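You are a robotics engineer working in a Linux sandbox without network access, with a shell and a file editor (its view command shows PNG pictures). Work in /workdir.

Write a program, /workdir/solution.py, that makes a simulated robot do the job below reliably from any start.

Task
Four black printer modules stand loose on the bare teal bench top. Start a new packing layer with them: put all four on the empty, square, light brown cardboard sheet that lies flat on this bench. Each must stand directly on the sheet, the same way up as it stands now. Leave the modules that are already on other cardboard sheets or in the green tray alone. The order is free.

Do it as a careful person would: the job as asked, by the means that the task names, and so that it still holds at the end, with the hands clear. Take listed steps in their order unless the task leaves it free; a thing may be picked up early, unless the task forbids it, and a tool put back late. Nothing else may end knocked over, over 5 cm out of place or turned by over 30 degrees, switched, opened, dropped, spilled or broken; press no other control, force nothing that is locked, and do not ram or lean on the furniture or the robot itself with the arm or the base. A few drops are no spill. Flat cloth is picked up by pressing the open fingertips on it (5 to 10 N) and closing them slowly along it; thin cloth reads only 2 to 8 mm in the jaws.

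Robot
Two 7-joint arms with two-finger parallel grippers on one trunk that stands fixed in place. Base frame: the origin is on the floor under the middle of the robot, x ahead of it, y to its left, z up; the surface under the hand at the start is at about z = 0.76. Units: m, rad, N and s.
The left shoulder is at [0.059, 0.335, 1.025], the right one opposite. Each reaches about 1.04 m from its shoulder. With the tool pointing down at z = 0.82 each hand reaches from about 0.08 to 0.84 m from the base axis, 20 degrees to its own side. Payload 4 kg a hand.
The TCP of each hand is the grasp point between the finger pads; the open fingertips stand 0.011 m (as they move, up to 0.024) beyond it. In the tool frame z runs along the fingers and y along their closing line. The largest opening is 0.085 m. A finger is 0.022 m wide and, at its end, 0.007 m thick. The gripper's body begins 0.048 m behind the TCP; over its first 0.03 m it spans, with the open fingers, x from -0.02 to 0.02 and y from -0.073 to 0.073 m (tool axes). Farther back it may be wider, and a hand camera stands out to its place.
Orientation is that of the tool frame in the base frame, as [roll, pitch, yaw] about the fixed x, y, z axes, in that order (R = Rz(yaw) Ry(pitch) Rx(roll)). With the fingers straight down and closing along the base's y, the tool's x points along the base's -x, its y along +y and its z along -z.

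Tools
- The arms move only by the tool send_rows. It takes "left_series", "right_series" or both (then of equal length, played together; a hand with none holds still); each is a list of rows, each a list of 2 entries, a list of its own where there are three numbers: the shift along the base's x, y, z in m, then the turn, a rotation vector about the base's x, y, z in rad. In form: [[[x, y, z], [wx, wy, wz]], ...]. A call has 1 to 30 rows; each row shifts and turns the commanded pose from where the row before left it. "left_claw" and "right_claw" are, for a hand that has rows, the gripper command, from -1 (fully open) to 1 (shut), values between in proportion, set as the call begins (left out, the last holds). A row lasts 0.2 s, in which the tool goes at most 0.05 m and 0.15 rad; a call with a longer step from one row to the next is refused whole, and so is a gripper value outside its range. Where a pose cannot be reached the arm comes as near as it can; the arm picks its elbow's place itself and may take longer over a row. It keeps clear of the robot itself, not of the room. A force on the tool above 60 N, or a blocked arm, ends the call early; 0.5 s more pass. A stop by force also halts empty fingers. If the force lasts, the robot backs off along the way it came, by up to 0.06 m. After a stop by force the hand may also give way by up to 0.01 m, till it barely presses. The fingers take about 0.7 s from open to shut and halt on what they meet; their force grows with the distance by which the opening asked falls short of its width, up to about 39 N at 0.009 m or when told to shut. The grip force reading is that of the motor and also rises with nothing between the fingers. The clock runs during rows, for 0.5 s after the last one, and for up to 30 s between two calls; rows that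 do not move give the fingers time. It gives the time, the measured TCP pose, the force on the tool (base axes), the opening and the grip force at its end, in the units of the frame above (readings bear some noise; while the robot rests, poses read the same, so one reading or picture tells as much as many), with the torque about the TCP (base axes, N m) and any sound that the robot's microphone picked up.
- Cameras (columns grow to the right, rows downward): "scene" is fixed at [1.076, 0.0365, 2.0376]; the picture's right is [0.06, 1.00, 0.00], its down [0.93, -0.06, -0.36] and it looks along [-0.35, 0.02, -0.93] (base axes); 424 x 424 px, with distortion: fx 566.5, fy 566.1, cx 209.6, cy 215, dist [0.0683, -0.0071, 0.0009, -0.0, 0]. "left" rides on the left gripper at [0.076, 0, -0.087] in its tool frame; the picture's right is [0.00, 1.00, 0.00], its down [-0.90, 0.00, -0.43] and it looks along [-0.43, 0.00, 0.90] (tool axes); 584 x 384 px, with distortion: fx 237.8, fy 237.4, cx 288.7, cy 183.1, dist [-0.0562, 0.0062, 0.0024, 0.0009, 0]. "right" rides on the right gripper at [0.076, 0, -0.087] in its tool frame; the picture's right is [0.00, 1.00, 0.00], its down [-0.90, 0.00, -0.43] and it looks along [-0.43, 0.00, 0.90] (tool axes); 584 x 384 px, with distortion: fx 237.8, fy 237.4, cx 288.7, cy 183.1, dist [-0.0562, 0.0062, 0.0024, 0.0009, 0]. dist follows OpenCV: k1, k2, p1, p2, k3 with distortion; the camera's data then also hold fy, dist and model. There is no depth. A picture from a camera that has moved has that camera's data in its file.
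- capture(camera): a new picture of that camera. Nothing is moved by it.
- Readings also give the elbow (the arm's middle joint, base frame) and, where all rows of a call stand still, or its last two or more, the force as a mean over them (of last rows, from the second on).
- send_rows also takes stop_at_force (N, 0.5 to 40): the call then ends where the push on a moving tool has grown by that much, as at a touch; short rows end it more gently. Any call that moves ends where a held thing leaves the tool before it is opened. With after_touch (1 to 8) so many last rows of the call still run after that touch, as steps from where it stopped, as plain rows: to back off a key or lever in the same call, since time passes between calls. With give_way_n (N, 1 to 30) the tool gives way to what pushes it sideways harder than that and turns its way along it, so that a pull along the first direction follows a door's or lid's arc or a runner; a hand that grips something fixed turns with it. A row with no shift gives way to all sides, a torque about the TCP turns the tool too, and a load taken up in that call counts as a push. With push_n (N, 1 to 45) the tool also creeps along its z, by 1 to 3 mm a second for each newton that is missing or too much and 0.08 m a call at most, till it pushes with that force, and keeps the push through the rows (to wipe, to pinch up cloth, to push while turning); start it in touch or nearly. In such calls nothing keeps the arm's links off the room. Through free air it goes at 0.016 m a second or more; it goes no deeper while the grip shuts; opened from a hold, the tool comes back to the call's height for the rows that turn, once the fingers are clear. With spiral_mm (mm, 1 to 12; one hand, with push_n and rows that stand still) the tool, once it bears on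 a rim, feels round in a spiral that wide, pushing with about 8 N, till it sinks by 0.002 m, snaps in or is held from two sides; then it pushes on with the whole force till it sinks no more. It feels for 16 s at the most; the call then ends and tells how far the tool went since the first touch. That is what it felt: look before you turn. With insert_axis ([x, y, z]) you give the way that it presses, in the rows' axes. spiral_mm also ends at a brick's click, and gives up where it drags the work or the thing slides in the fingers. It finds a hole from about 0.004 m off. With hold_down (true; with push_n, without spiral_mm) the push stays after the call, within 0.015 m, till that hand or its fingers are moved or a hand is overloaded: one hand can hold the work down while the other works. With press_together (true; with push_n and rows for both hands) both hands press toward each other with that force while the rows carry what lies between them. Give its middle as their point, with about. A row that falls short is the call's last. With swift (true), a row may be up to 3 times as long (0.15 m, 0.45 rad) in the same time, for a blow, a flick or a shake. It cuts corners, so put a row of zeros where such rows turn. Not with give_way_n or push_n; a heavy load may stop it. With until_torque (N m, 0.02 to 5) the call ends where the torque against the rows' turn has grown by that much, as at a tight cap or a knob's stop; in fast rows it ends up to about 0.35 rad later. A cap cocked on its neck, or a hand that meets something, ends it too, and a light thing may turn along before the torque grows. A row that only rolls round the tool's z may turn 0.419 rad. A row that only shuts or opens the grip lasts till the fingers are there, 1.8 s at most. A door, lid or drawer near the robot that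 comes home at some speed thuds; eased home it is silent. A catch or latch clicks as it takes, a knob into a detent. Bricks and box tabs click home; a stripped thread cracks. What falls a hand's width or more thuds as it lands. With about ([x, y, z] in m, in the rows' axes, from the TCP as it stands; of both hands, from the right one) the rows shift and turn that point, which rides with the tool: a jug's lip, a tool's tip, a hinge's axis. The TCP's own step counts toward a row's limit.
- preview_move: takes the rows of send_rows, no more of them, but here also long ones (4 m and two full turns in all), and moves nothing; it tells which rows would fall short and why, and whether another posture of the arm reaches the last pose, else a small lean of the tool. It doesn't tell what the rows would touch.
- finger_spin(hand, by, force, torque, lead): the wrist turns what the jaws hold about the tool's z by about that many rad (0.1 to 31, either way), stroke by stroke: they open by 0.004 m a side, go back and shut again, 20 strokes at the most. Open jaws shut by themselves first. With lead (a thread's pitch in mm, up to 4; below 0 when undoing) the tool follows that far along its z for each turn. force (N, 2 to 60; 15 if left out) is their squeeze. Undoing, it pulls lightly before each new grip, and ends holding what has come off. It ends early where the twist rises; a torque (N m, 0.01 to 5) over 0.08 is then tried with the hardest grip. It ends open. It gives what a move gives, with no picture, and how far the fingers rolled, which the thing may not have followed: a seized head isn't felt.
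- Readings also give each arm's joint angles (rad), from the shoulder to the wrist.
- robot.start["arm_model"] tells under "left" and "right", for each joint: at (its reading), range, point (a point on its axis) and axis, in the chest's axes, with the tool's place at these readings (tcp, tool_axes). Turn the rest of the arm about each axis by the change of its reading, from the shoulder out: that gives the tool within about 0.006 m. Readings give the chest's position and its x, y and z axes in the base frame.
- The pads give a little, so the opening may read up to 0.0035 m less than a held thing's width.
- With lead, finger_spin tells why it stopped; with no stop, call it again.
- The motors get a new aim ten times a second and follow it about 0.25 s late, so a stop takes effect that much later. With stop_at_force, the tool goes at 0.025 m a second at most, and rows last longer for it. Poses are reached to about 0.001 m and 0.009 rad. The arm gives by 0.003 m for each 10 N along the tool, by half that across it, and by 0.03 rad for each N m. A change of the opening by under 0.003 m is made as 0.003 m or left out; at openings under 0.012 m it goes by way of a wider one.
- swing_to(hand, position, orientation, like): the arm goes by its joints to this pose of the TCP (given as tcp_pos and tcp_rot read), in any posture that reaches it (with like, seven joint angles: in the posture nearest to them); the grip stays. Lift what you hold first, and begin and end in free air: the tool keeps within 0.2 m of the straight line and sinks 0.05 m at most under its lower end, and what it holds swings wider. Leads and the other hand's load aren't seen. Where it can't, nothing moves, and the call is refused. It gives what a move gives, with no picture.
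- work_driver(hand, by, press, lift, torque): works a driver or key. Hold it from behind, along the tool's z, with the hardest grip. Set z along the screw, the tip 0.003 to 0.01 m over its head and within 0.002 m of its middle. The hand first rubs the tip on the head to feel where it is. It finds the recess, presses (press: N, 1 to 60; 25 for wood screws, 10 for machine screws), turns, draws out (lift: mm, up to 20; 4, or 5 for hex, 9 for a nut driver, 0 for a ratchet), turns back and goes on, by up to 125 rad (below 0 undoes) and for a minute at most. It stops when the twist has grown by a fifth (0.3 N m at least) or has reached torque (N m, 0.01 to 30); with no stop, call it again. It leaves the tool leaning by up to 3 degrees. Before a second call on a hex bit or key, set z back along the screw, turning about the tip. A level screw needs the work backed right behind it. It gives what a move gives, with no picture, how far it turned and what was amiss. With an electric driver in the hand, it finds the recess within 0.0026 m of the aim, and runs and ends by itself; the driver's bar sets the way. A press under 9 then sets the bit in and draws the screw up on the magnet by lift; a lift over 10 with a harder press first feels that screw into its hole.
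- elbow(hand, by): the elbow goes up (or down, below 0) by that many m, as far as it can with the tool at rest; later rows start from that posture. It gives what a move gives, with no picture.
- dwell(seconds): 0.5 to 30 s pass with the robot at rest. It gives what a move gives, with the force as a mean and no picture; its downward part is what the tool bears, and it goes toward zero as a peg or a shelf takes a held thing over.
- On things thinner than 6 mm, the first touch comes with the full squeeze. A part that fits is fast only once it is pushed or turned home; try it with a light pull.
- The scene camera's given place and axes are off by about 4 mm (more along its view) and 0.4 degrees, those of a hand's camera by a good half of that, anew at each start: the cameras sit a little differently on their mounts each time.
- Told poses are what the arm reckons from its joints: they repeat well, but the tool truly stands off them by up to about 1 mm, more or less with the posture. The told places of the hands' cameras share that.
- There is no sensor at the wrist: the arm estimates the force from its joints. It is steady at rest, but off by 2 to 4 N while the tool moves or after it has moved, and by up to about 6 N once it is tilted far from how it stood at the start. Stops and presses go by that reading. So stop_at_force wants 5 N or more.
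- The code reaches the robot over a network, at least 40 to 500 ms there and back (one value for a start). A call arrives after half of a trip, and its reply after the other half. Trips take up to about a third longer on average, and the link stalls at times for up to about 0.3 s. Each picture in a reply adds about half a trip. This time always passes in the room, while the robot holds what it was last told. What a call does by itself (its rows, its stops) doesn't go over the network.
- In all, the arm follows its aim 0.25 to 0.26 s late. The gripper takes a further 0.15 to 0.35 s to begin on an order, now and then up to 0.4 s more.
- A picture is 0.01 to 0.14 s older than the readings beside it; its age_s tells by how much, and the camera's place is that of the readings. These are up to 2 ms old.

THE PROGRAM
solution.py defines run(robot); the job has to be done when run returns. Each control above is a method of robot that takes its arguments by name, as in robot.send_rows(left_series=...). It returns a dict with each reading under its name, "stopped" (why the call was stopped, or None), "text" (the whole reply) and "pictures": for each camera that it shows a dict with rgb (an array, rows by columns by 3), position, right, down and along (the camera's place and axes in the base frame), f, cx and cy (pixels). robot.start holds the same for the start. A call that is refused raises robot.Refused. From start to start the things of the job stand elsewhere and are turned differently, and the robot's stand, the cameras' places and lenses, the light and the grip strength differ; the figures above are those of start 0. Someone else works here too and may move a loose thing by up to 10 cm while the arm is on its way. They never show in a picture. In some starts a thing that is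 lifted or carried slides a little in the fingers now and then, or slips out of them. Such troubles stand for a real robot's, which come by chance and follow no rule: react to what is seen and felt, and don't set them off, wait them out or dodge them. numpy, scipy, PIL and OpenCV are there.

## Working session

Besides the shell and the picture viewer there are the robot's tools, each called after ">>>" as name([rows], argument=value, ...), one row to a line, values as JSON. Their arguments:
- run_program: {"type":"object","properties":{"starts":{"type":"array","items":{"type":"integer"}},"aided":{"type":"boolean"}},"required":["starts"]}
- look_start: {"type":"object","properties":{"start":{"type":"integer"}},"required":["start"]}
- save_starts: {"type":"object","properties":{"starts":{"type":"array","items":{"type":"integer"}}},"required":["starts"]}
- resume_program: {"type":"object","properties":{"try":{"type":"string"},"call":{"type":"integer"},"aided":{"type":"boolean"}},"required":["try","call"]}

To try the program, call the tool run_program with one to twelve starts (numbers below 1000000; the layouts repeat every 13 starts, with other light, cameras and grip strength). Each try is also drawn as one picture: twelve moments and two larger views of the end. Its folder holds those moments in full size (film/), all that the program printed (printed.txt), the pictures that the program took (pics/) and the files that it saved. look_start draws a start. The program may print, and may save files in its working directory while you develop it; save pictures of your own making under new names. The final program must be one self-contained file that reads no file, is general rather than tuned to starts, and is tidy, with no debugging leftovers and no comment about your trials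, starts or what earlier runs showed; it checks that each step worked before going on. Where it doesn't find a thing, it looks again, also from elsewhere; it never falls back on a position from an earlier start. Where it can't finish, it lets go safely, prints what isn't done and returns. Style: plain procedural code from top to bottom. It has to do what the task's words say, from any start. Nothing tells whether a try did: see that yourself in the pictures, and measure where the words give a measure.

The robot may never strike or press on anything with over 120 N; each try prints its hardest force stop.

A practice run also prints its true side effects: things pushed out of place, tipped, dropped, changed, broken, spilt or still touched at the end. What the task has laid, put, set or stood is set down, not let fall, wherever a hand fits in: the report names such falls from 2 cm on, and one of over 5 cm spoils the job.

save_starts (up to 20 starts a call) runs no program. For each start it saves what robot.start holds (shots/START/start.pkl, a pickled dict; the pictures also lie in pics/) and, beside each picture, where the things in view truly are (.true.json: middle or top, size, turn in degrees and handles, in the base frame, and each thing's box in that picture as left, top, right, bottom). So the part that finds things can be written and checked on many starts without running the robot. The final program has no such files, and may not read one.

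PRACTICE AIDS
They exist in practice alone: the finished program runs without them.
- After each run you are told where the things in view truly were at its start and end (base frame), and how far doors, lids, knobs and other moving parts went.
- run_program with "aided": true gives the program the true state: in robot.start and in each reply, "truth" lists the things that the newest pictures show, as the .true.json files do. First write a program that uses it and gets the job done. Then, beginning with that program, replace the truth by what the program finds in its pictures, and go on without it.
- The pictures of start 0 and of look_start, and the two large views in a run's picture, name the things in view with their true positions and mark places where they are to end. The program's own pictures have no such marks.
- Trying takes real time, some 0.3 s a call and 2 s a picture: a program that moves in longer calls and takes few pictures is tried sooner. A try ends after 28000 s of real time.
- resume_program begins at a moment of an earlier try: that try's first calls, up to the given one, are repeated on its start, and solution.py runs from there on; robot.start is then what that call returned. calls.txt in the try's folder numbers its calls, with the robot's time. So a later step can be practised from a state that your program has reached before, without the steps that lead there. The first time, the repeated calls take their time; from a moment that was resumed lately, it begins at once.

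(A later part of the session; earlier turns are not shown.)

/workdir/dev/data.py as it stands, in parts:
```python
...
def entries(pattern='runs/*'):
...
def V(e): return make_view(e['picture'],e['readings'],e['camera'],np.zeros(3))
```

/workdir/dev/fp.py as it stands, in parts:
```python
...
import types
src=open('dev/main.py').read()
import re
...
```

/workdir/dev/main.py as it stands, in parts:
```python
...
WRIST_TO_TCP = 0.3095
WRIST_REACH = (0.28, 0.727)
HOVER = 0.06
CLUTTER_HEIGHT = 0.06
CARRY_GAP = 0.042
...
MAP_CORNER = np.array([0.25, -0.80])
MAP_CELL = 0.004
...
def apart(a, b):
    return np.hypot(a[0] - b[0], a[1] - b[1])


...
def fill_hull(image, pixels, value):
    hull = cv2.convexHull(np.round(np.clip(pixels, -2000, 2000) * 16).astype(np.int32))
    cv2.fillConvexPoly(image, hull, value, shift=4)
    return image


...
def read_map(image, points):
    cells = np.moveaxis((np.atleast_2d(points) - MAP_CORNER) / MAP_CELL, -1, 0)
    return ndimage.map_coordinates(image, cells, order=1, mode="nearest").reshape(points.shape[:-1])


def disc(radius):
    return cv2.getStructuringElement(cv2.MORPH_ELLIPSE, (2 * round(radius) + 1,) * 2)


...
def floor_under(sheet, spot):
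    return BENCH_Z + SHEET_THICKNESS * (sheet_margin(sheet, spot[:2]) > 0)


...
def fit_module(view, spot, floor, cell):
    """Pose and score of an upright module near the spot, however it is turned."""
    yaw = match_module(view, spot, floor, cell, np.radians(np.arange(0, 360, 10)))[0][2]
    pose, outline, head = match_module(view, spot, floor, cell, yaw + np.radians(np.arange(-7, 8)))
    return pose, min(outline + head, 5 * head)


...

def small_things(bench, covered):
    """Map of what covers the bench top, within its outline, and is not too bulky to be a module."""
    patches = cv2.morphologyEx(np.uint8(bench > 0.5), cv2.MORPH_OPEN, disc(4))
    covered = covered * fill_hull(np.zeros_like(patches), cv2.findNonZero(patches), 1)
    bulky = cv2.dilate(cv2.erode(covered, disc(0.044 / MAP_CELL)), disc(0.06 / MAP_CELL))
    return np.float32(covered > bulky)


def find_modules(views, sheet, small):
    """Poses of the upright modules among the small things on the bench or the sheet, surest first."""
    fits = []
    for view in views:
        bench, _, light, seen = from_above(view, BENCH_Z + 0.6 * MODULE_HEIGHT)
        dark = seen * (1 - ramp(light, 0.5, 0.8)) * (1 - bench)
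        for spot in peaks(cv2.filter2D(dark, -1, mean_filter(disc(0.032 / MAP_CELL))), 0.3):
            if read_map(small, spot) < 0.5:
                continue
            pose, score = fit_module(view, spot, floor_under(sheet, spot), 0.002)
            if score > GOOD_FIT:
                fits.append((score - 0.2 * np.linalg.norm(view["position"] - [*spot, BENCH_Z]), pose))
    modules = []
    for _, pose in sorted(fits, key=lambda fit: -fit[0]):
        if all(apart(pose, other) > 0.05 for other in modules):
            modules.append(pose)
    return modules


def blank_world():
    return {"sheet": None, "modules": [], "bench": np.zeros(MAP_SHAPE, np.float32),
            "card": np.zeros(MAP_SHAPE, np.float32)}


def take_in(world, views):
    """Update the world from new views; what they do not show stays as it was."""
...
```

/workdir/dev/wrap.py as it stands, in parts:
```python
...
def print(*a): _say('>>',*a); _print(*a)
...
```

```bash
cd /workdir && cat dev/data.py; cat dev/wrap.py; cat dev/sum.sh dev/rep.sh
```

```text
import sys,json,pickle,glob,os; sys.path.insert(0,'dev')
import numpy as np
from main import *
def tpose(t):
    p=np.array([*t['centre'][:2],np.radians(t['yaw'])])
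    if t['size'][1]>.07: p[:2]=to_base(p,np.array([0,-0.010]))
    return p
def entries(pattern='runs/*'):
    for r in sorted(glob.glob(pattern)):
        if not os.path.exists(r+'/log.pkl'): continue
        L=pickle.load(open(r+'/log.pkl','rb'))
        for i,e in enumerate(L):
            if not isinstance(e,dict) or not e.get('truth') or 'picture' not in e or 'shift' not in e: continue
            e['id']=f"{r[5:]}:{i}"
            c=e['camera']
            e['kind']='scene' if c=='scene' else 'lookout' if e['readings'][c+'_tcp_pos'][2]>.95 else 'hover' if e['readings'][c+'_grip_width']>.084 else 'carry'
            e['mods']=[(tpose(t),t['centre'][2],t.get('tilt',0),t['name'][0]+('r' if t['size'][1]>.07 else '')) for t in e['truth'] if 'printer module' in t['name'] and t['centre'][1]<.55 and t['centre'][0]<1.1]
            yield e
def V(e): return make_view(e['picture'],e['readings'],e['camera'],np.zeros(3))


# ---- development wrapper
import pickle as _pk, time as _tm
_run=run; _LOG=[]; _T={'truth':None}
_TXT=[]; _print=print
def _say(*a): _TXT.append(' '.join(map(str,a)))
def print(*a): _say('>>',*a); _print(*a)
def _f(a,n=3): return np.round(np.asarray(a,float),n).tolist()
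def _tp():
    out=[]
    for t in _T['truth'] or []:
        if 'printer module' in t['name'] and t['centre'][1]<0.56:
            p=np.array([*t['centre'][:2],np.radians(t['yaw'])])
            if t['size'][1]>.07: p[:2]=to_base(p,np.array([0,-0.010]))
            out.append((p,t['centre'][2],t.get('tilt')))
    return out
def _err(m):
    T=_tp()
    if not T: return ''
    p,z,tl=min(T,key=lambda q:apart(q[0],m))
    return f"err {_f(to_local(p,m[:2])*1000,1)} {np.degrees(wrapped(m[2]-p[2])):.0f}deg z{z} t{tl}"
class _R:
    def __init__(s,r): s.r=r; s.start=r.start; s.Refused=r.Refused; s.n=0
    def __getattr__(s,k):
        def call(**kw):
            s.n+=1
            try: o=getattr(s.r,k)(**kw)
            except s.r.Refused as e: _say('  REFUSED',k,e); raise
            if k=='capture': _T['truth']=o.get('truth')
            elif k!='preview_move':
                h=kw.get('hand') or ('left' if 'left_series' in kw else 'right')
                extra=[l for l in o['text'].split('\n') if not l.startswith(('left_','right_','time','chest','left joints','right joints'))]
                _say(f"  #{s.n} {o['time']} {k[:5]} {h[0]} n{len(kw.get(h+'_series',[]))} {_f(measured_pose(o,h))} F{o[h+'_force']} w{o[h+'_grip_width']} q{_f(o[h+'_joint angles'],2)}",*extra)
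            return o
        return call
_look=look
def look(rig,camera):
    v=_look(rig,camera)
    _LOG.append({'camera':camera,'picture':{k:x for k,x in v.items() if k!='layers'},'shift':rig['shift'].get(camera),'readings':{k:x for k,x in rig['readings'].items() if k not in('pictures','truth','text')},'truth':_T['truth'],'n':rig['robot'].n})
    return v
_ti=take_in
def take_in(world,views):
    t=_tm.process_time(); _ti(world,views)
    _say('WORLD',None if world['sheet'] is None else _f(world['sheet']),[_f(m) for m in world['modules']],f'{_tm.process_time()-t:.1f}s')
_fm=fit_module
def fit_module(view,spot,floor,cell):
    p,s=_fm(view,spot,floor,cell)
    if cell<0.0012: _say('  FIT',_f(p),f'{s:.2f}',_err(p))
    return p,s
_cp=choose_pick
def choose_pick(*a):
    t=_tm.process_time(); p=_cp(*a)
    if p: _say('PICK',p[0],_f(p[1]),{k:_f(v) for k,v in p[2].items()},f'{_tm.process_time()-t:.1f}s')
    return p
_pd=plan_delivery
def plan_delivery(*a):
    p=_pd(*a)
    import sys
    if p and sys._getframe(1).f_code.co_name=='carry': _say('  ROUTE',f'{p[0]:.2f}',[_f(w) for w in p[1]])
    return p
_rn=tilt_evidence
def tilt_evidence(views,m):
    r=_rn(views,m); _say('  NOSE',_f(m),f"{r:.2f} []",_err(m)); return r
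_sg=sagging
def sagging(rig,hand,grip):
    r=_sg(rig,hand,grip); view=_LOG[-1]['picture']
    x, y, z, heading, _ = rig["pose"][hand]
    outline = to_base((x, y, heading), to_base(grip["module"], MODULE_BODY[:, :2]))
    pixels, _ = project(view, np.column_stack([outline, MODULE_BODY[:, 2] + z - grip["height"]]))
    ground = colour_layers(view["rgb"])[:2].max(axis=0)
    g=ground[fill_hull(np.zeros(ground.shape, np.uint8), pixels, 1) > 0].mean()
    _say(f'  SAG {g:.3f}',r,[(round((z-grip['height']+.016-zz)*1000),t) for p,zz,t in _tp() if apart(p,(x,y))<.05]); return r
def run(robot):
    try: _run(_R(robot))
    finally: _pk.dump(_LOG,open('log.pkl','wb')); open('dev.txt','w').write('\n'.join(_TXT)+'\n')
#!/bin/bash
# compact log of a run folder
sed -E 's/ q\[[^]]*\]//; s/stopped in row/STOP/; s/\((left|right) hand\): the force on the tool changed.*/F/; s/send_ //; s/, /,/g' $1/dev.txt | cut -c1-${2:-190}
#!/bin/bash
# anomalies in the runs of one call: rep.sh 012
for d in runs/$1_start*; do echo "== $d  maxsag $(grep SAG $d/dev.txt | sort -k2 -r | head -1 | cut -c7-) nose $(grep 'NOSE \[' $d/dev.txt | sed -E 's/.*\] (-?[0-9.]+) \[.* t(.*)/\1:\2/' | tr '\n' ' ')"
bash dev/sum.sh $d 130 | grep -B3 -E ">> (The|Not)|REFUSED" ; done
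```

```bash
cd /workdir && time python dev/t10.py 'runs/007*' 'runs/016*' 'runs/011*' 2>&1 | cut -c1-2500
```

```text
12 runs 252 modules; missed []
other [('007_start10:0', 'false', [0.99, -0.78, -1.48]), ('007_start10:40', 'false', [0.98, -0.78, -1.22]), ('007_start11:0', 'false', [0.99, -0.77, -1.43]), ('007_start12:0', 'false', [1.04, -0.29, 1.68]), ('007_start7:0', 'false', [1.04, -0.78, -1.41]), ('007_start7:30', 'false', [1.04, -0.78, -1.48]), ('007_start7:40', 'false', [1.04, -0.78, -1.48]), ('011_start10:0', 'false', [0.99, -0.78, -1.54]), ('011_start10:40', 'false', [0.99, -0.77, -1.45]), ('011_start10:57', 'false', [0.99, -0.78, -1.54]), ('011_start10:72', 'false', [0.99, -0.78, -1.54]), ('011_start10:75', 'false', [0.99, -0.77, -1.47]), ('011_start3:36', 'false', [1.04, -0.78, -1.48]), ('011_start6:0', 'false', [0.98, -0.77, -1.13]), ('011_start6:39', 'false', [0.98, -0.78, -1.55]), ('011_start6:90', 'false', [0.98, -0.78, -1.55]), ('011_start7:0', 'false', [1.04, -0.78, -1.48]), ('011_start7:17', 'false', [1.04, -0.78, -1.47]), ('011_start7:35', 'false', [1.04, -0.78, -1.47]), ('011_start7:50', 'false', [1.04, -0.78, -1.48]), ('011_start7:65', 'false', [1.04, -0.78, -1.48]), ('011_start7:68', 'false', [1.04, -0.78, -1.47])]
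score [('007_start8:20', [0.75, 0.11], 0.78), ('011_start6:87', [0.64, 0.22], 0.78), ('011_start7:17', [0.94, -0.03], 0.78), ('007_start8:40', [0.75, 0.11], 0.79), ('011_start6:59', [0.76, 0.1], 0.8)]
thick(limit .044) [('011_start6:0', [0.9, 0.15], 0.038), ('011_start6:20', [0.9, 0.15], 0.038), ('007_start10:0', [0.87, 0.11], 0.037), ('007_start10:10', [0.87, 0.11], 0.037), ('016_start5128:0', [0.9, 0.15], 0.037)]
inside [('016_start5128:0', [0.41, -0.14], 0.03), ('011_start6:0', [0.41, -0.14], 0.034), ('011_start6:20', [0.41, -0.14], 0.034), ('011_start6:39', [0.41, -0.14], 0.034), ('011_start6:59', [0.41, -0.14], 0.034)]
real	1m5.811s
user	1m59.571s
sys	0m0.923s
```

```bash
cd /workdir && cat > dev/t11.py <<'EOF'
from data import *
import main
rows=[]
for a in sys.argv[1:]:
    r,i=a.split(':'); i=int(i)
    E=[e for e in entries('runs/'+r)]
    k=[j for j,e in enumerate(E) if e['id']==a][0]
    G=E[k:k+3]; vs=[V(e) for e in G]; w=blank_world(); cap={}; st=small_things
    def spy(b,c): cap['a']=(b,c); cap['s']=st(b,c); return cap['s']
    main.small_things=spy; take_in(w,vs); main.small_things=st
    b,c=cap['a']; s=cap['s']
    M=np.dstack([c*120+s*135,b*120,b*120]).astype(np.uint8).copy()
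    for m in w['modules']:
        p=(m[:2]-MAP_CORNER)/MAP_CELL; cv2.circle(M,(int(p[1]),int(p[0])),12,(255,255,0),1)
        print(a,m.round(2),[round(float(fit_module(v,m,floor_under(w['sheet'],m),.002)[1]),2) for v in vs])
    M=cv2.resize(M,None,fx=384/250,fy=384/250)
    rows.append(np.hstack([M,vs[1]['rgb'],cv2.resize(vs[2]['rgb'],(384,384))]))
cv2.imwrite('dev/o.png',np.vstack(rows)[...,::-1])
EOF
python dev/t11.py 007_start10:0 007_start12:0 011_start7:0
```

```text
007_start10:0 [ 0.58 -0.27 -0.03] [1.01, 1.08, 0.96]
007_start10:0 [ 0.9   0.21 -2.74] [0.99, 0.96, 0.73]
007_start10:0 [ 0.87  0.11 -1.4 ] [0.91, 0.76, 0.87]
007_start10:0 [ 0.9  -0.03 -1.69] [0.9, 0.73, 0.83]
007_start10:0 [ 0.99 -0.78 -1.48] [0.0, 0.62, 0.0]
007_start12:0 [ 0.52 -0.34 -1.36] [0.0, 1.11, 0.87]
007_start12:0 [ 0.89 -0.1  -0.58] [0.97, 0.84, 0.8]
007_start12:0 [ 0.92  0.34 -2.13] [0.88, 0.0, 0.94]
007_start12:0 [0.89 0.05 2.93] [0.89, 0.87, 0.78]
007_start12:0 [ 1.04 -0.29  1.68] [0.0, 0.0, 0.6]
011_start7:0 [ 0.6  -0.19  2.09] [1.05, 1.05, 0.99]
011_start7:0 [0.95 0.19 0.59] [0.88, 0.0, 0.84]
011_start7:0 [ 0.94  0.08 -1.54] [0.85, 0.65, 0.84]
011_start7:0 [ 0.94 -0.04  0.42] [0.0, 0.82, 0.76]
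011_start7:0 [ 1.04 -0.78 -1.48] [0.0, 0.63, 0.0]
```

View /workdir/dev/o.png

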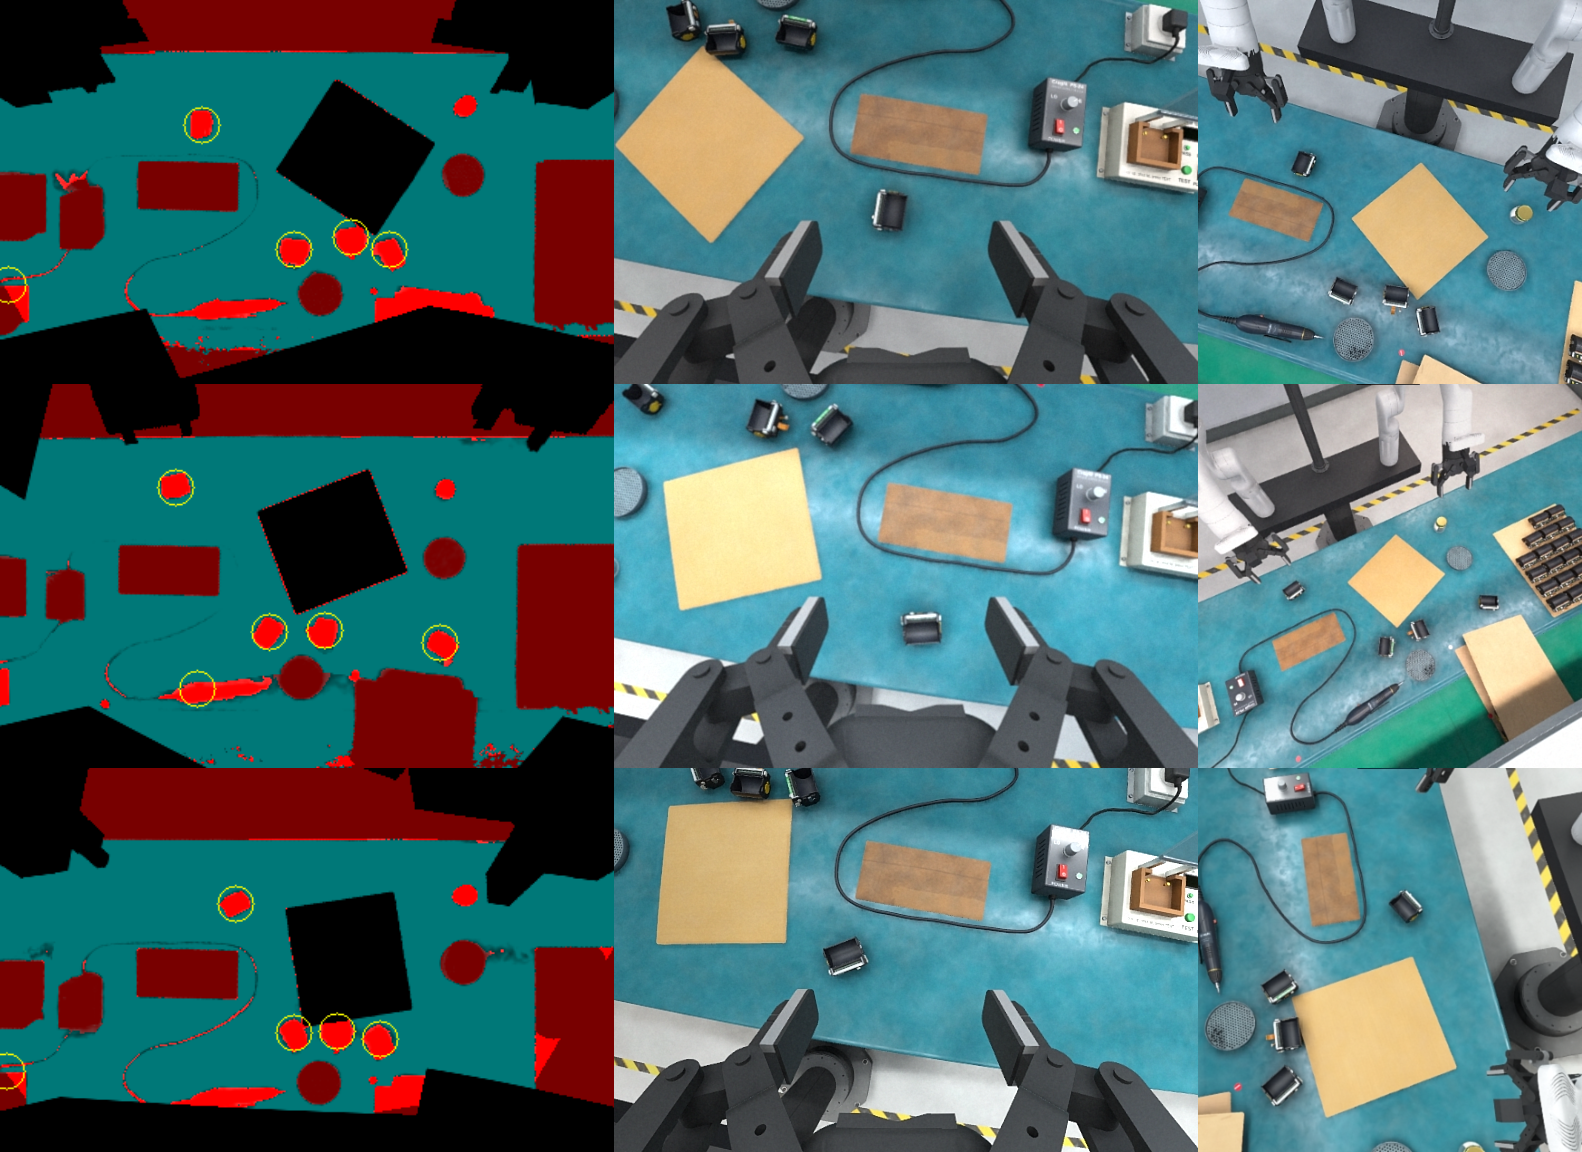

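```bash
cd /workdir && cat runs/*/dev.txt | grep ' FIT ' | sed -E 's/.*\] ([-0-9.]+) .*/\1/;' | awk '{print $1}' | sort -n | head -30 | tr '\n' ' '; echo; grep -H ' FIT ' runs/*/dev.txt | sed -E 's/^(runs[^:]*):.*FIT (\[[^]]*\]) ([-0-9.]+)(.*)/\3 \1 \2 \4/' | sort -n | head -20; cat runs/*/dev.txt | grep -c ' FIT '
cat > dev/t12.py <<'EOF'
# best score of true and false candidates on every logged group of three views
from data import *
import main
from multiprocessing import Pool
def job(r):
    cv2.setNumThreads(1); E=list(entries(r)); out=[]
    for i in range(len(E)-2):
        G=E[i:i+3]
        if [e['kind'] for e in G]!=['lookout','lookout','scene']: continue
        vs=[V(e) for e in G]; w=blank_world(); F=[]; fm=fit_module
        def spy(*a):
            p,s=fm(*a); F.append((p,float(s))); return p,s
        main.fit_module=spy; take_in(w,vs); main.fit_module=fm
        if w['sheet'] is None: out.append((G[0]['id'],'nosheet')); continue
        M={tuple(np.round(m[0],3)):m for e in G for m in e['mods']}.values()
        first=abs(G[0]['readings']['left_tcp_pos'][0]-.58)<.01
        for m in M:
            out.append((G[0]['id'],'mod' if first else 'mod2',m[0][:2].round(2).tolist(),round(max([s for p,s in F if apart(p,m[0])<.015],default=0),2),m[2]))
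        for p,s in F:
            if all(apart(p,m[0])>.05 for m in M) and s>.4: out.append((G[0]['id'],'false',p.round(2).tolist(),round(s,2)))
    return out
if __name__=='__main__':
    runs=[r for p in sys.argv[1:] for r in sorted(glob.glob(p))]
    with Pool(2) as p: O=sum(p.map(job,runs,1),[])
    pickle.dump(O,open('dev/t12.pkl','wb'))
    for k in('mod','mod2'):
        M=sorted([o for o in O if o[1]==k],key=lambda o:o[3]); print(k,len(M),[(o[0],o[2],o[3],o[4]) for o in M[:12]])
    Fs=sorted([o for o in O if o[1]=='false'],key=lambda o:-o[3])
    print('false edge',[(o[0],o[2],o[3]) for o in Fs if o[2][1]<-.7][:8])
    print('false other',[(o[0],o[2],o[3]) for o in Fs if o[2][1]>=-.7][:25])
    print([o for o in O if o[1]=='nosheet'])
EOF
time python dev/t12.py 'runs/00[678]*' 'runs/01[0-36]*'
```

```text
-0.64 -0.22 -0.15 -0.05 0.03 0.37 0.44 0.55 0.56 0.65 0.66 0.68 0.68 0.68 0.69 0.71 0.72 0.72 0.73 0.73 0.73 0.73 0.73 0.74 0.75 0.75 0.77 0.77 0.78 0.78 
-0.64 runs/013_start220/dev.txt [0.896, 0.056, 0.035]  err [-2.1, -12.3] -173deg z0.776 t0
-0.22 runs/013_start220/dev.txt [0.501, -0.286, 0.192]  err [-59.1, -2.8] 88deg z0.776 t0
-0.15 runs/013_start221/dev.txt [0.87, 0.328, 0.332]  err [-3.2, -9.5] -174deg z0.776 t0
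-0.05 runs/013_start222/dev.txt [0.544, -0.348, 0.873]  err [26.8, 50.1] -2deg z0.776 t0
0.03 runs/013_start221/dev.txt [0.588, -0.109, 0.017]  err [60.6, -4.8] -103deg z0.776 t0
0.37 runs/013_start222/dev.txt [0.878, 0.259, -2.339]  err [12.2, -15.1] -83deg z0.776 t0
0.44 runs/013_start221/dev.txt [0.838, 0.047, -2.409]  err [35.0, 4.7] 17deg z0.776 t0
0.55 runs/006_start4/dev.txt [0.414, -0.171, -0.646]  err [-0.8, -0.6] 0deg z0.776 t0
0.56 runs/013_start220/dev.txt [0.913, 0.328, -2.077]  err [19.6, -0.6] 1deg z0.776 t0
0.65 runs/006_start6/dev.txt [0.901, 0.149, -1.187]  err [-2.1, 1.2] 2deg z0.776 t0
0.66 runs/006_start6/dev.txt [0.414, -0.14, -1.676]  err [-1.2, 1.9] 0deg z0.776 t0
0.68 runs/006_start1/dev.txt [0.888, -0.126, 1.623]  err [-1.1, -1.9] 0deg z0.776 t0
0.68 runs/006_start3/dev.txt [0.982, 0.157, 1.676]  err [-0.0, -2.0] 1deg z0.776 t0
0.68 runs/006_start5/dev.txt [0.878, -0.091, -1.902]  err [-0.3, 0.9] 0deg z0.776 t0
0.69 runs/006_start2/dev.txt [0.939, 0.056, -1.78]  err [-1.2, 2.5] 2deg z0.777 t13
0.71 runs/006_start5/dev.txt [0.881, 0.068, -2.897]  err [-1.4, 0.1] 0deg z0.776 t0
0.72 runs/006_start2/dev.txt [0.821, -0.135, 1.431]  err [-0.7, -2.1] 0deg z0.776 t0
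0.72 runs/006_start5/dev.txt [0.484, -0.398, -0.192]  err [1.0, 0.2] 0deg z0.776 t0
0.73 runs/006_start1/dev.txt [0.886, 0.04, 1.92]  err [-0.4, -0.4] 1deg z0.776 t0
0.73 runs/006_start3/dev.txt [0.89, -0.076, -0.052]  err [0.1, -1.0] 0deg z0.776 t0
183
mod 912 [('011_start6:87', [0.64, 0.22], 0.61, 25), ('011_start7:17', [0.94, -0.03], 0.76, 0), ('007_start8:20', [0.75, 0.11], 0.78, 0), ('006_start6:27', [0.77, 0.09], 0.79, 0), ('006_start6:43', [0.77, 0.09], 0.79, 0), ('007_start7:0', [0.94, -0.03], 0.79, 0), ('007_start7:10', [0.94, -0.03], 0.79, 0), ('007_start8:40', [0.75, 0.11], 0.79, 0), ('011_start6:59', [0.76, 0.1], 0.79, 0), ('011_start7:35', [0.94, -0.03], 0.79, 0), ('012_start201:32', [0.77, 0.1], 0.79, 0), ('006_start6:59', [0.77, 0.09], 0.8, 0)]
mod2 60 [('006_start6:3', [0.9, 0.15], 0.72, 0), ('006_start6:17', [0.9, 0.15], 0.72, 0), ('011_start6:3', [0.9, 0.15], 0.72, 0), ('011_start6:23', [0.9, 0.15], 0.72, 0), ('011_start6:42', [0.76, 0.1], 0.72, 0), ('011_start6:62', [0.76, 0.1], 0.75, 0), ('016_start5128:3', [0.9, 0.15], 0.77, 0), ('016_start5128:9', [0.9, 0.15], 0.78, 0), ('006_start6:30', [0.77, 0.09], 0.79, 0), ('006_start6:46', [0.77, 0.09], 0.79, 0), ('006_start6:62', [0.77, 0.09], 0.79, 0), ('006_start6:17', [0.89, 0.43], 0.81, 0)]
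false edge [('007_start11:0', [0.99, -0.77, -1.43], 0.69), ('012_start211:59', [1.04, -0.77, -1.48], 0.68), ('012_start200:60', [0.99, -0.82, -1.31], 0.66), ('007_start7:30', [1.04, -0.78, -1.48], 0.65), ('007_start7:40', [1.04, -0.78, -1.48], 0.65), ('011_start7:35', [1.04, -0.78, -1.47], 0.65), ('007_start7:0', [1.04, -0.78, -1.41], 0.64), ('011_start3:36', [1.04, -0.78, -1.48], 0.64)]
false other [('007_start12:0', [1.04, -0.29, 1.68], 0.59), ('007_start12:10', [1.04, -0.29, 1.68], 0.57), ('007_start12:20', [1.04, -0.29, 1.68], 0.57), ('007_start12:30', [1.04, -0.29, 1.68], 0.57), ('007_start12:40', [1.04, -0.29, 1.68], 0.54)]
[('008_start1:43', 'nosheet'), ('008_start1:46', 'nosheet'), ('008_start1:49', 'nosheet'), ('008_start1:52', 'nosheet')]
real	2m22.148s
user	4m36.501s
sys	0m3.349s
```

```bash
cd /workdir && python - <<'EOF'
s=open('dev/main.py').read()
old=s[s.index('def small_things('):s.index('    bulky = cv2.dilate(')]
new='''def small_things(bench, covered):
    """Map of what covers the bench top, behind its front edge, and is not too bulky to be a module."""
    patches = cv2.morphologyEx(np.uint8(bench > 0.5), cv2.MORPH_OPEN, disc(4))
    outline = fill_hull(np.zeros_like(patches), cv2.findNonZero(patches), 1)
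    covered = covered * np.maximum.accumulate(outline, axis=0)
'''
open('dev/main.py','w').write(s.replace(old,new))
EOF
python dev/t11.py 007_start10:0 016_start5128:0 011_start7:0; time python dev/t12.py 'runs/00[678]*' 'runs/01[0-36]*'
```

```text
007_start10:0 [ 0.58 -0.27 -0.03] [1.01, 1.08, 0.96]
007_start10:0 [ 0.9   0.21 -2.74] [0.99, 0.96, 0.73]
007_start10:0 [ 0.87  0.11 -1.4 ] [0.91, 0.76, 0.87]
007_start10:0 [ 0.9  -0.03 -1.69] [0.9, 0.73, 0.83]
016_start5128:0 [ 0.7  -0.07  0.8 ] [0.94, 1.07, 0.97]
016_start5128:0 [0.89 0.43 0.75] [1.01, 0.0, 0.98]
016_start5128:0 [ 0.42 -0.14 -1.66] [1.01, 0.0, 1.0]
016_start5128:0 [ 0.9   0.15 -1.26] [0.92, 0.87, 0.77]
011_start7:0 [ 0.6  -0.19  2.09] [1.05, 1.05, 0.99]
011_start7:0 [0.95 0.19 0.59] [0.88, 0.0, 0.84]
011_start7:0 [ 0.94  0.08 -1.54] [0.85, 0.65, 0.84]
011_start7:0 [ 0.94 -0.04  0.42] [0.0, 0.82, 0.76]
mod 912 [('011_start6:87', [0.64, 0.22], 0.61, 25), ('011_start7:17', [0.94, -0.03], 0.76, 0), ('007_start8:20', [0.75, 0.11], 0.78, 0), ('006_start6:27', [0.77, 0.09], 0.79, 0), ('006_start6:43', [0.77, 0.09], 0.79, 0), ('007_start7:0', [0.94, -0.03], 0.79, 0), ('007_start7:10', [0.94, -0.03], 0.79, 0), ('007_start8:40', [0.75, 0.11], 0.79, 0), ('011_start6:59', [0.76, 0.1], 0.79, 0), ('011_start7:35', [0.94, -0.03], 0.79, 0), ('012_start201:32', [0.77, 0.1], 0.79, 0), ('006_start6:59', [0.77, 0.09], 0.8, 0)]
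mod2 60 [('006_start6:3', [0.9, 0.15], 0.72, 0), ('006_start6:17', [0.9, 0.15], 0.72, 0), ('011_start6:3', [0.9, 0.15], 0.72, 0), ('011_start6:23', [0.9, 0.15], 0.72, 0), ('011_start6:42', [0.76, 0.1], 0.72, 0), ('011_start6:62', [0.76, 0.1], 0.75, 0), ('016_start5128:3', [0.9, 0.15], 0.77, 0), ('016_start5128:9', [0.9, 0.15], 0.78, 0), ('006_start6:30', [0.77, 0.09], 0.79, 0), ('006_start6:46', [0.77, 0.09], 0.79, 0), ('006_start6:62', [0.77, 0.09], 0.79, 0), ('006_start6:17', [0.89, 0.43], 0.81, 0)]
false edge [('012_start200:60', [0.99, -0.82, -1.31], 0.66), ('007_start7:30', [1.04, -0.78, -1.48], 0.65), ('011_start7:35', [1.04, -0.78, -1.47], 0.65), ('011_start7:17', [1.04, -0.78, -1.47], 0.64), ('011_start7:50', [1.04, -0.78, -1.48], 0.64)]
false other [('007_start12:0', [1.04, -0.29, 1.68], 0.59), ('007_start12:10', [1.04, -0.29, 1.68], 0.57), ('007_start12:20', [1.04, -0.29, 1.68], 0.57), ('007_start12:30', [1.04, -0.29, 1.68], 0.57), ('007_start12:40', [1.04, -0.29, 1.68], 0.54), ('006_start6:3', [1.23, -0.09, 1.45], 0.43), ('006_start6:43', [1.23, 0.14, 1.69], 0.43), ('006_start6:0', [1.23, -0.11, 1.13], 0.41), ('011_start6:0', [1.23, -0.11, 1.13], 0.4)]
[('008_start1:43', 'nosheet'), ('008_start1:46', 'nosheet'), ('008_start1:49', 'nosheet'), ('008_start1:52', 'nosheet')]
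real	2m13.766s
user	4m21.008s
sys	0m2.518s
```

View /workdir/dev/o.png

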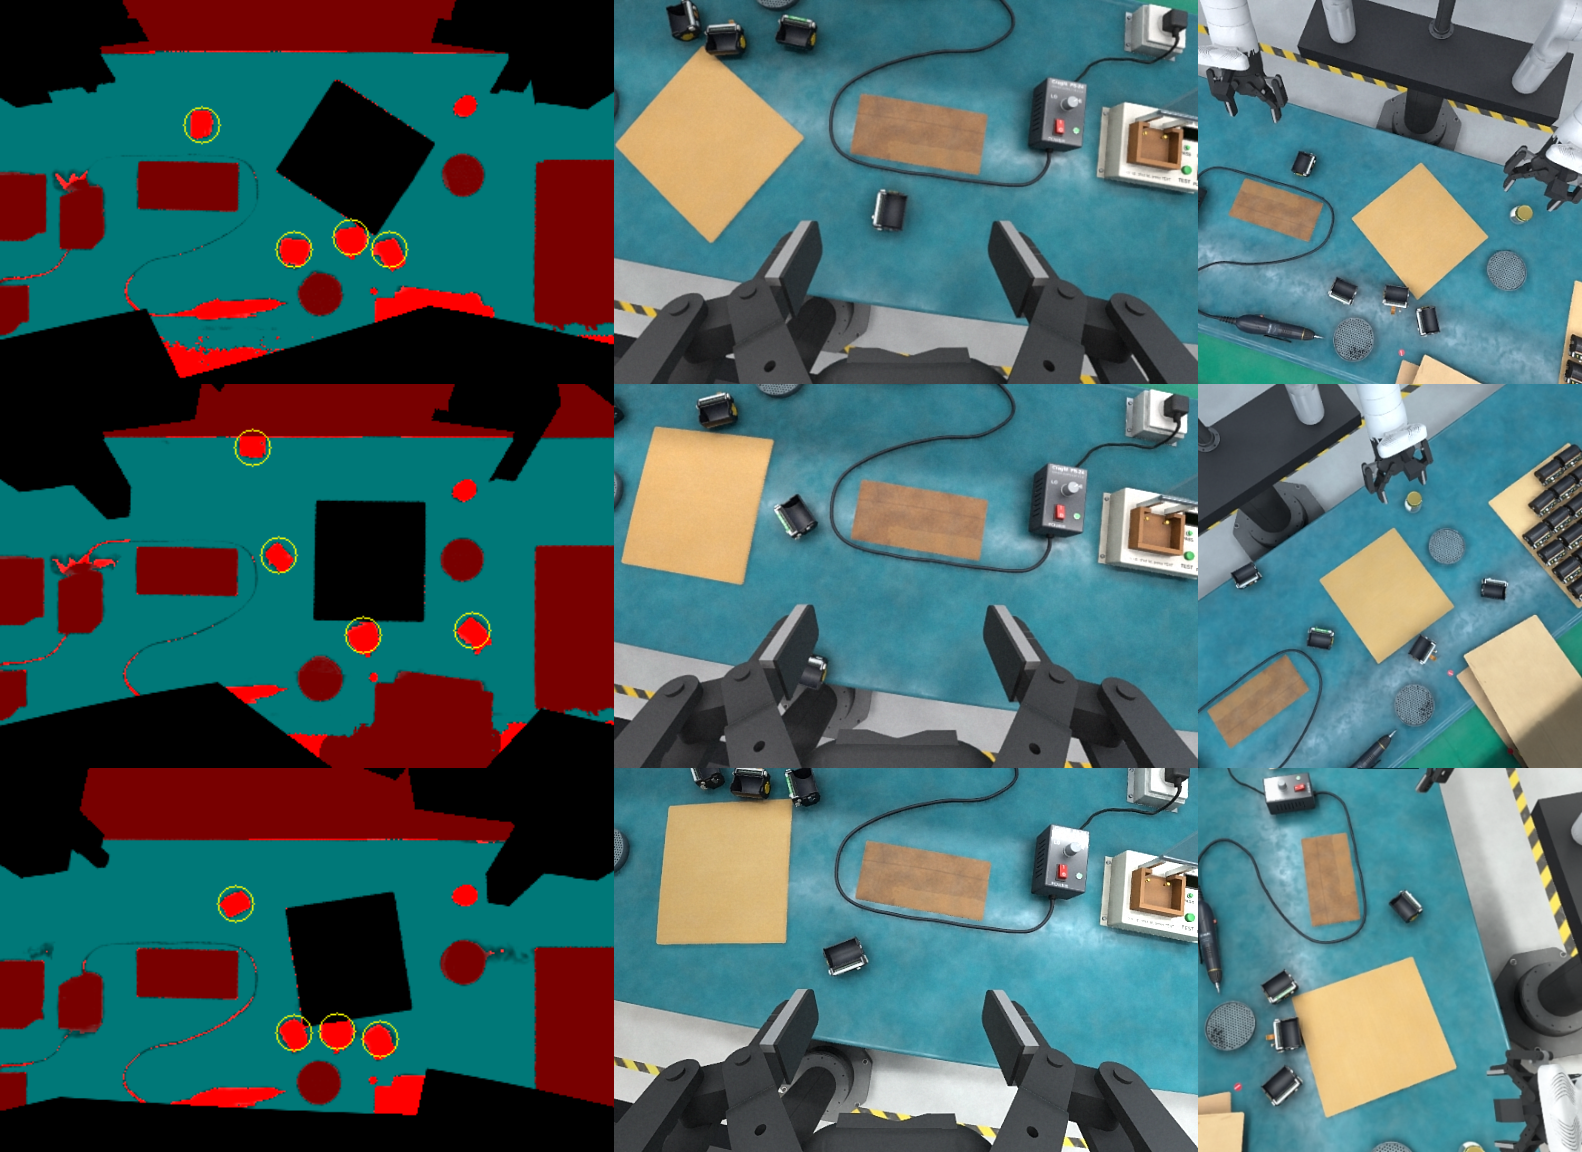

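```bash
cd /workdir && python - <<'EOF'
s=open('dev/main.py').read()
s=s.replace("            if read_map(small, spot) < 0.5:\n","            if read_map(small, spot) < 0.5 or np.hypot(*spot) > WORK_RADIUS:\n")
s=s.replace("WRIST_REACH = (0.28, 0.727)\n","WRIST_REACH = (0.28, 0.727)\nWORK_RADIUS = 1.2\n")
open('dev/main.py','w').write(s)
EOF
awk 'length>120' dev/main.py; python -m pyflakes dev/main.py 2>&1 | head; cp dev/main.py solution.py; cp dev/main.py dev/final_v4.py; python -c "import solution"; diff dev/final_v3.py solution.py
```

```text
python3.13: No module named pyflakes
42a43
> WORK_RADIUS = 1.2
379,382c380,384
< def small_things(bare):
<     """Map of what covers the bench top and is not too bulky to be a module."""
<     bench_top = fill_hull(np.zeros_like(bare), cv2.findNonZero(cv2.morphologyEx(bare, cv2.MORPH_OPEN, disc(4))), 1)
<     covered = bench_top * (1 - bare)
---
> def small_things(bench, covered):
>     """Map of what covers the bench top, behind its front edge, and is not too bulky to be a module."""
>     patches = cv2.morphologyEx(np.uint8(bench > 0.5), cv2.MORPH_OPEN, disc(4))
>     outline = fill_hull(np.zeros_like(patches), cv2.findNonZero(patches), 1)
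>     covered = covered * np.maximum.accumulate(outline, axis=0)
387,389c389,390
< def find_modules(views, sheet, bare):
<     """Poses of the upright modules that stand free on the bench or the sheet, surest first."""
<     small = small_things(bare)
---
> def find_modules(views, sheet, small):
>     """Poses of the upright modules among the small things on the bench or the sheet, surest first."""
395c396
<             if read_map(small, spot) < 0.5:
---
>             if read_map(small, spot) < 0.5 or np.hypot(*spot) > WORK_RADIUS:
422c423,424
<     found = find_modules(views, sheet, np.uint8(np.maximum(bench, card * on_sheet) + 1 - seen > 0.5))
---
>     covered = seen - np.maximum(bench, card * on_sheet) > 0.5
>     found = find_modules(views, sheet, small_things(world["bench"], covered))
```

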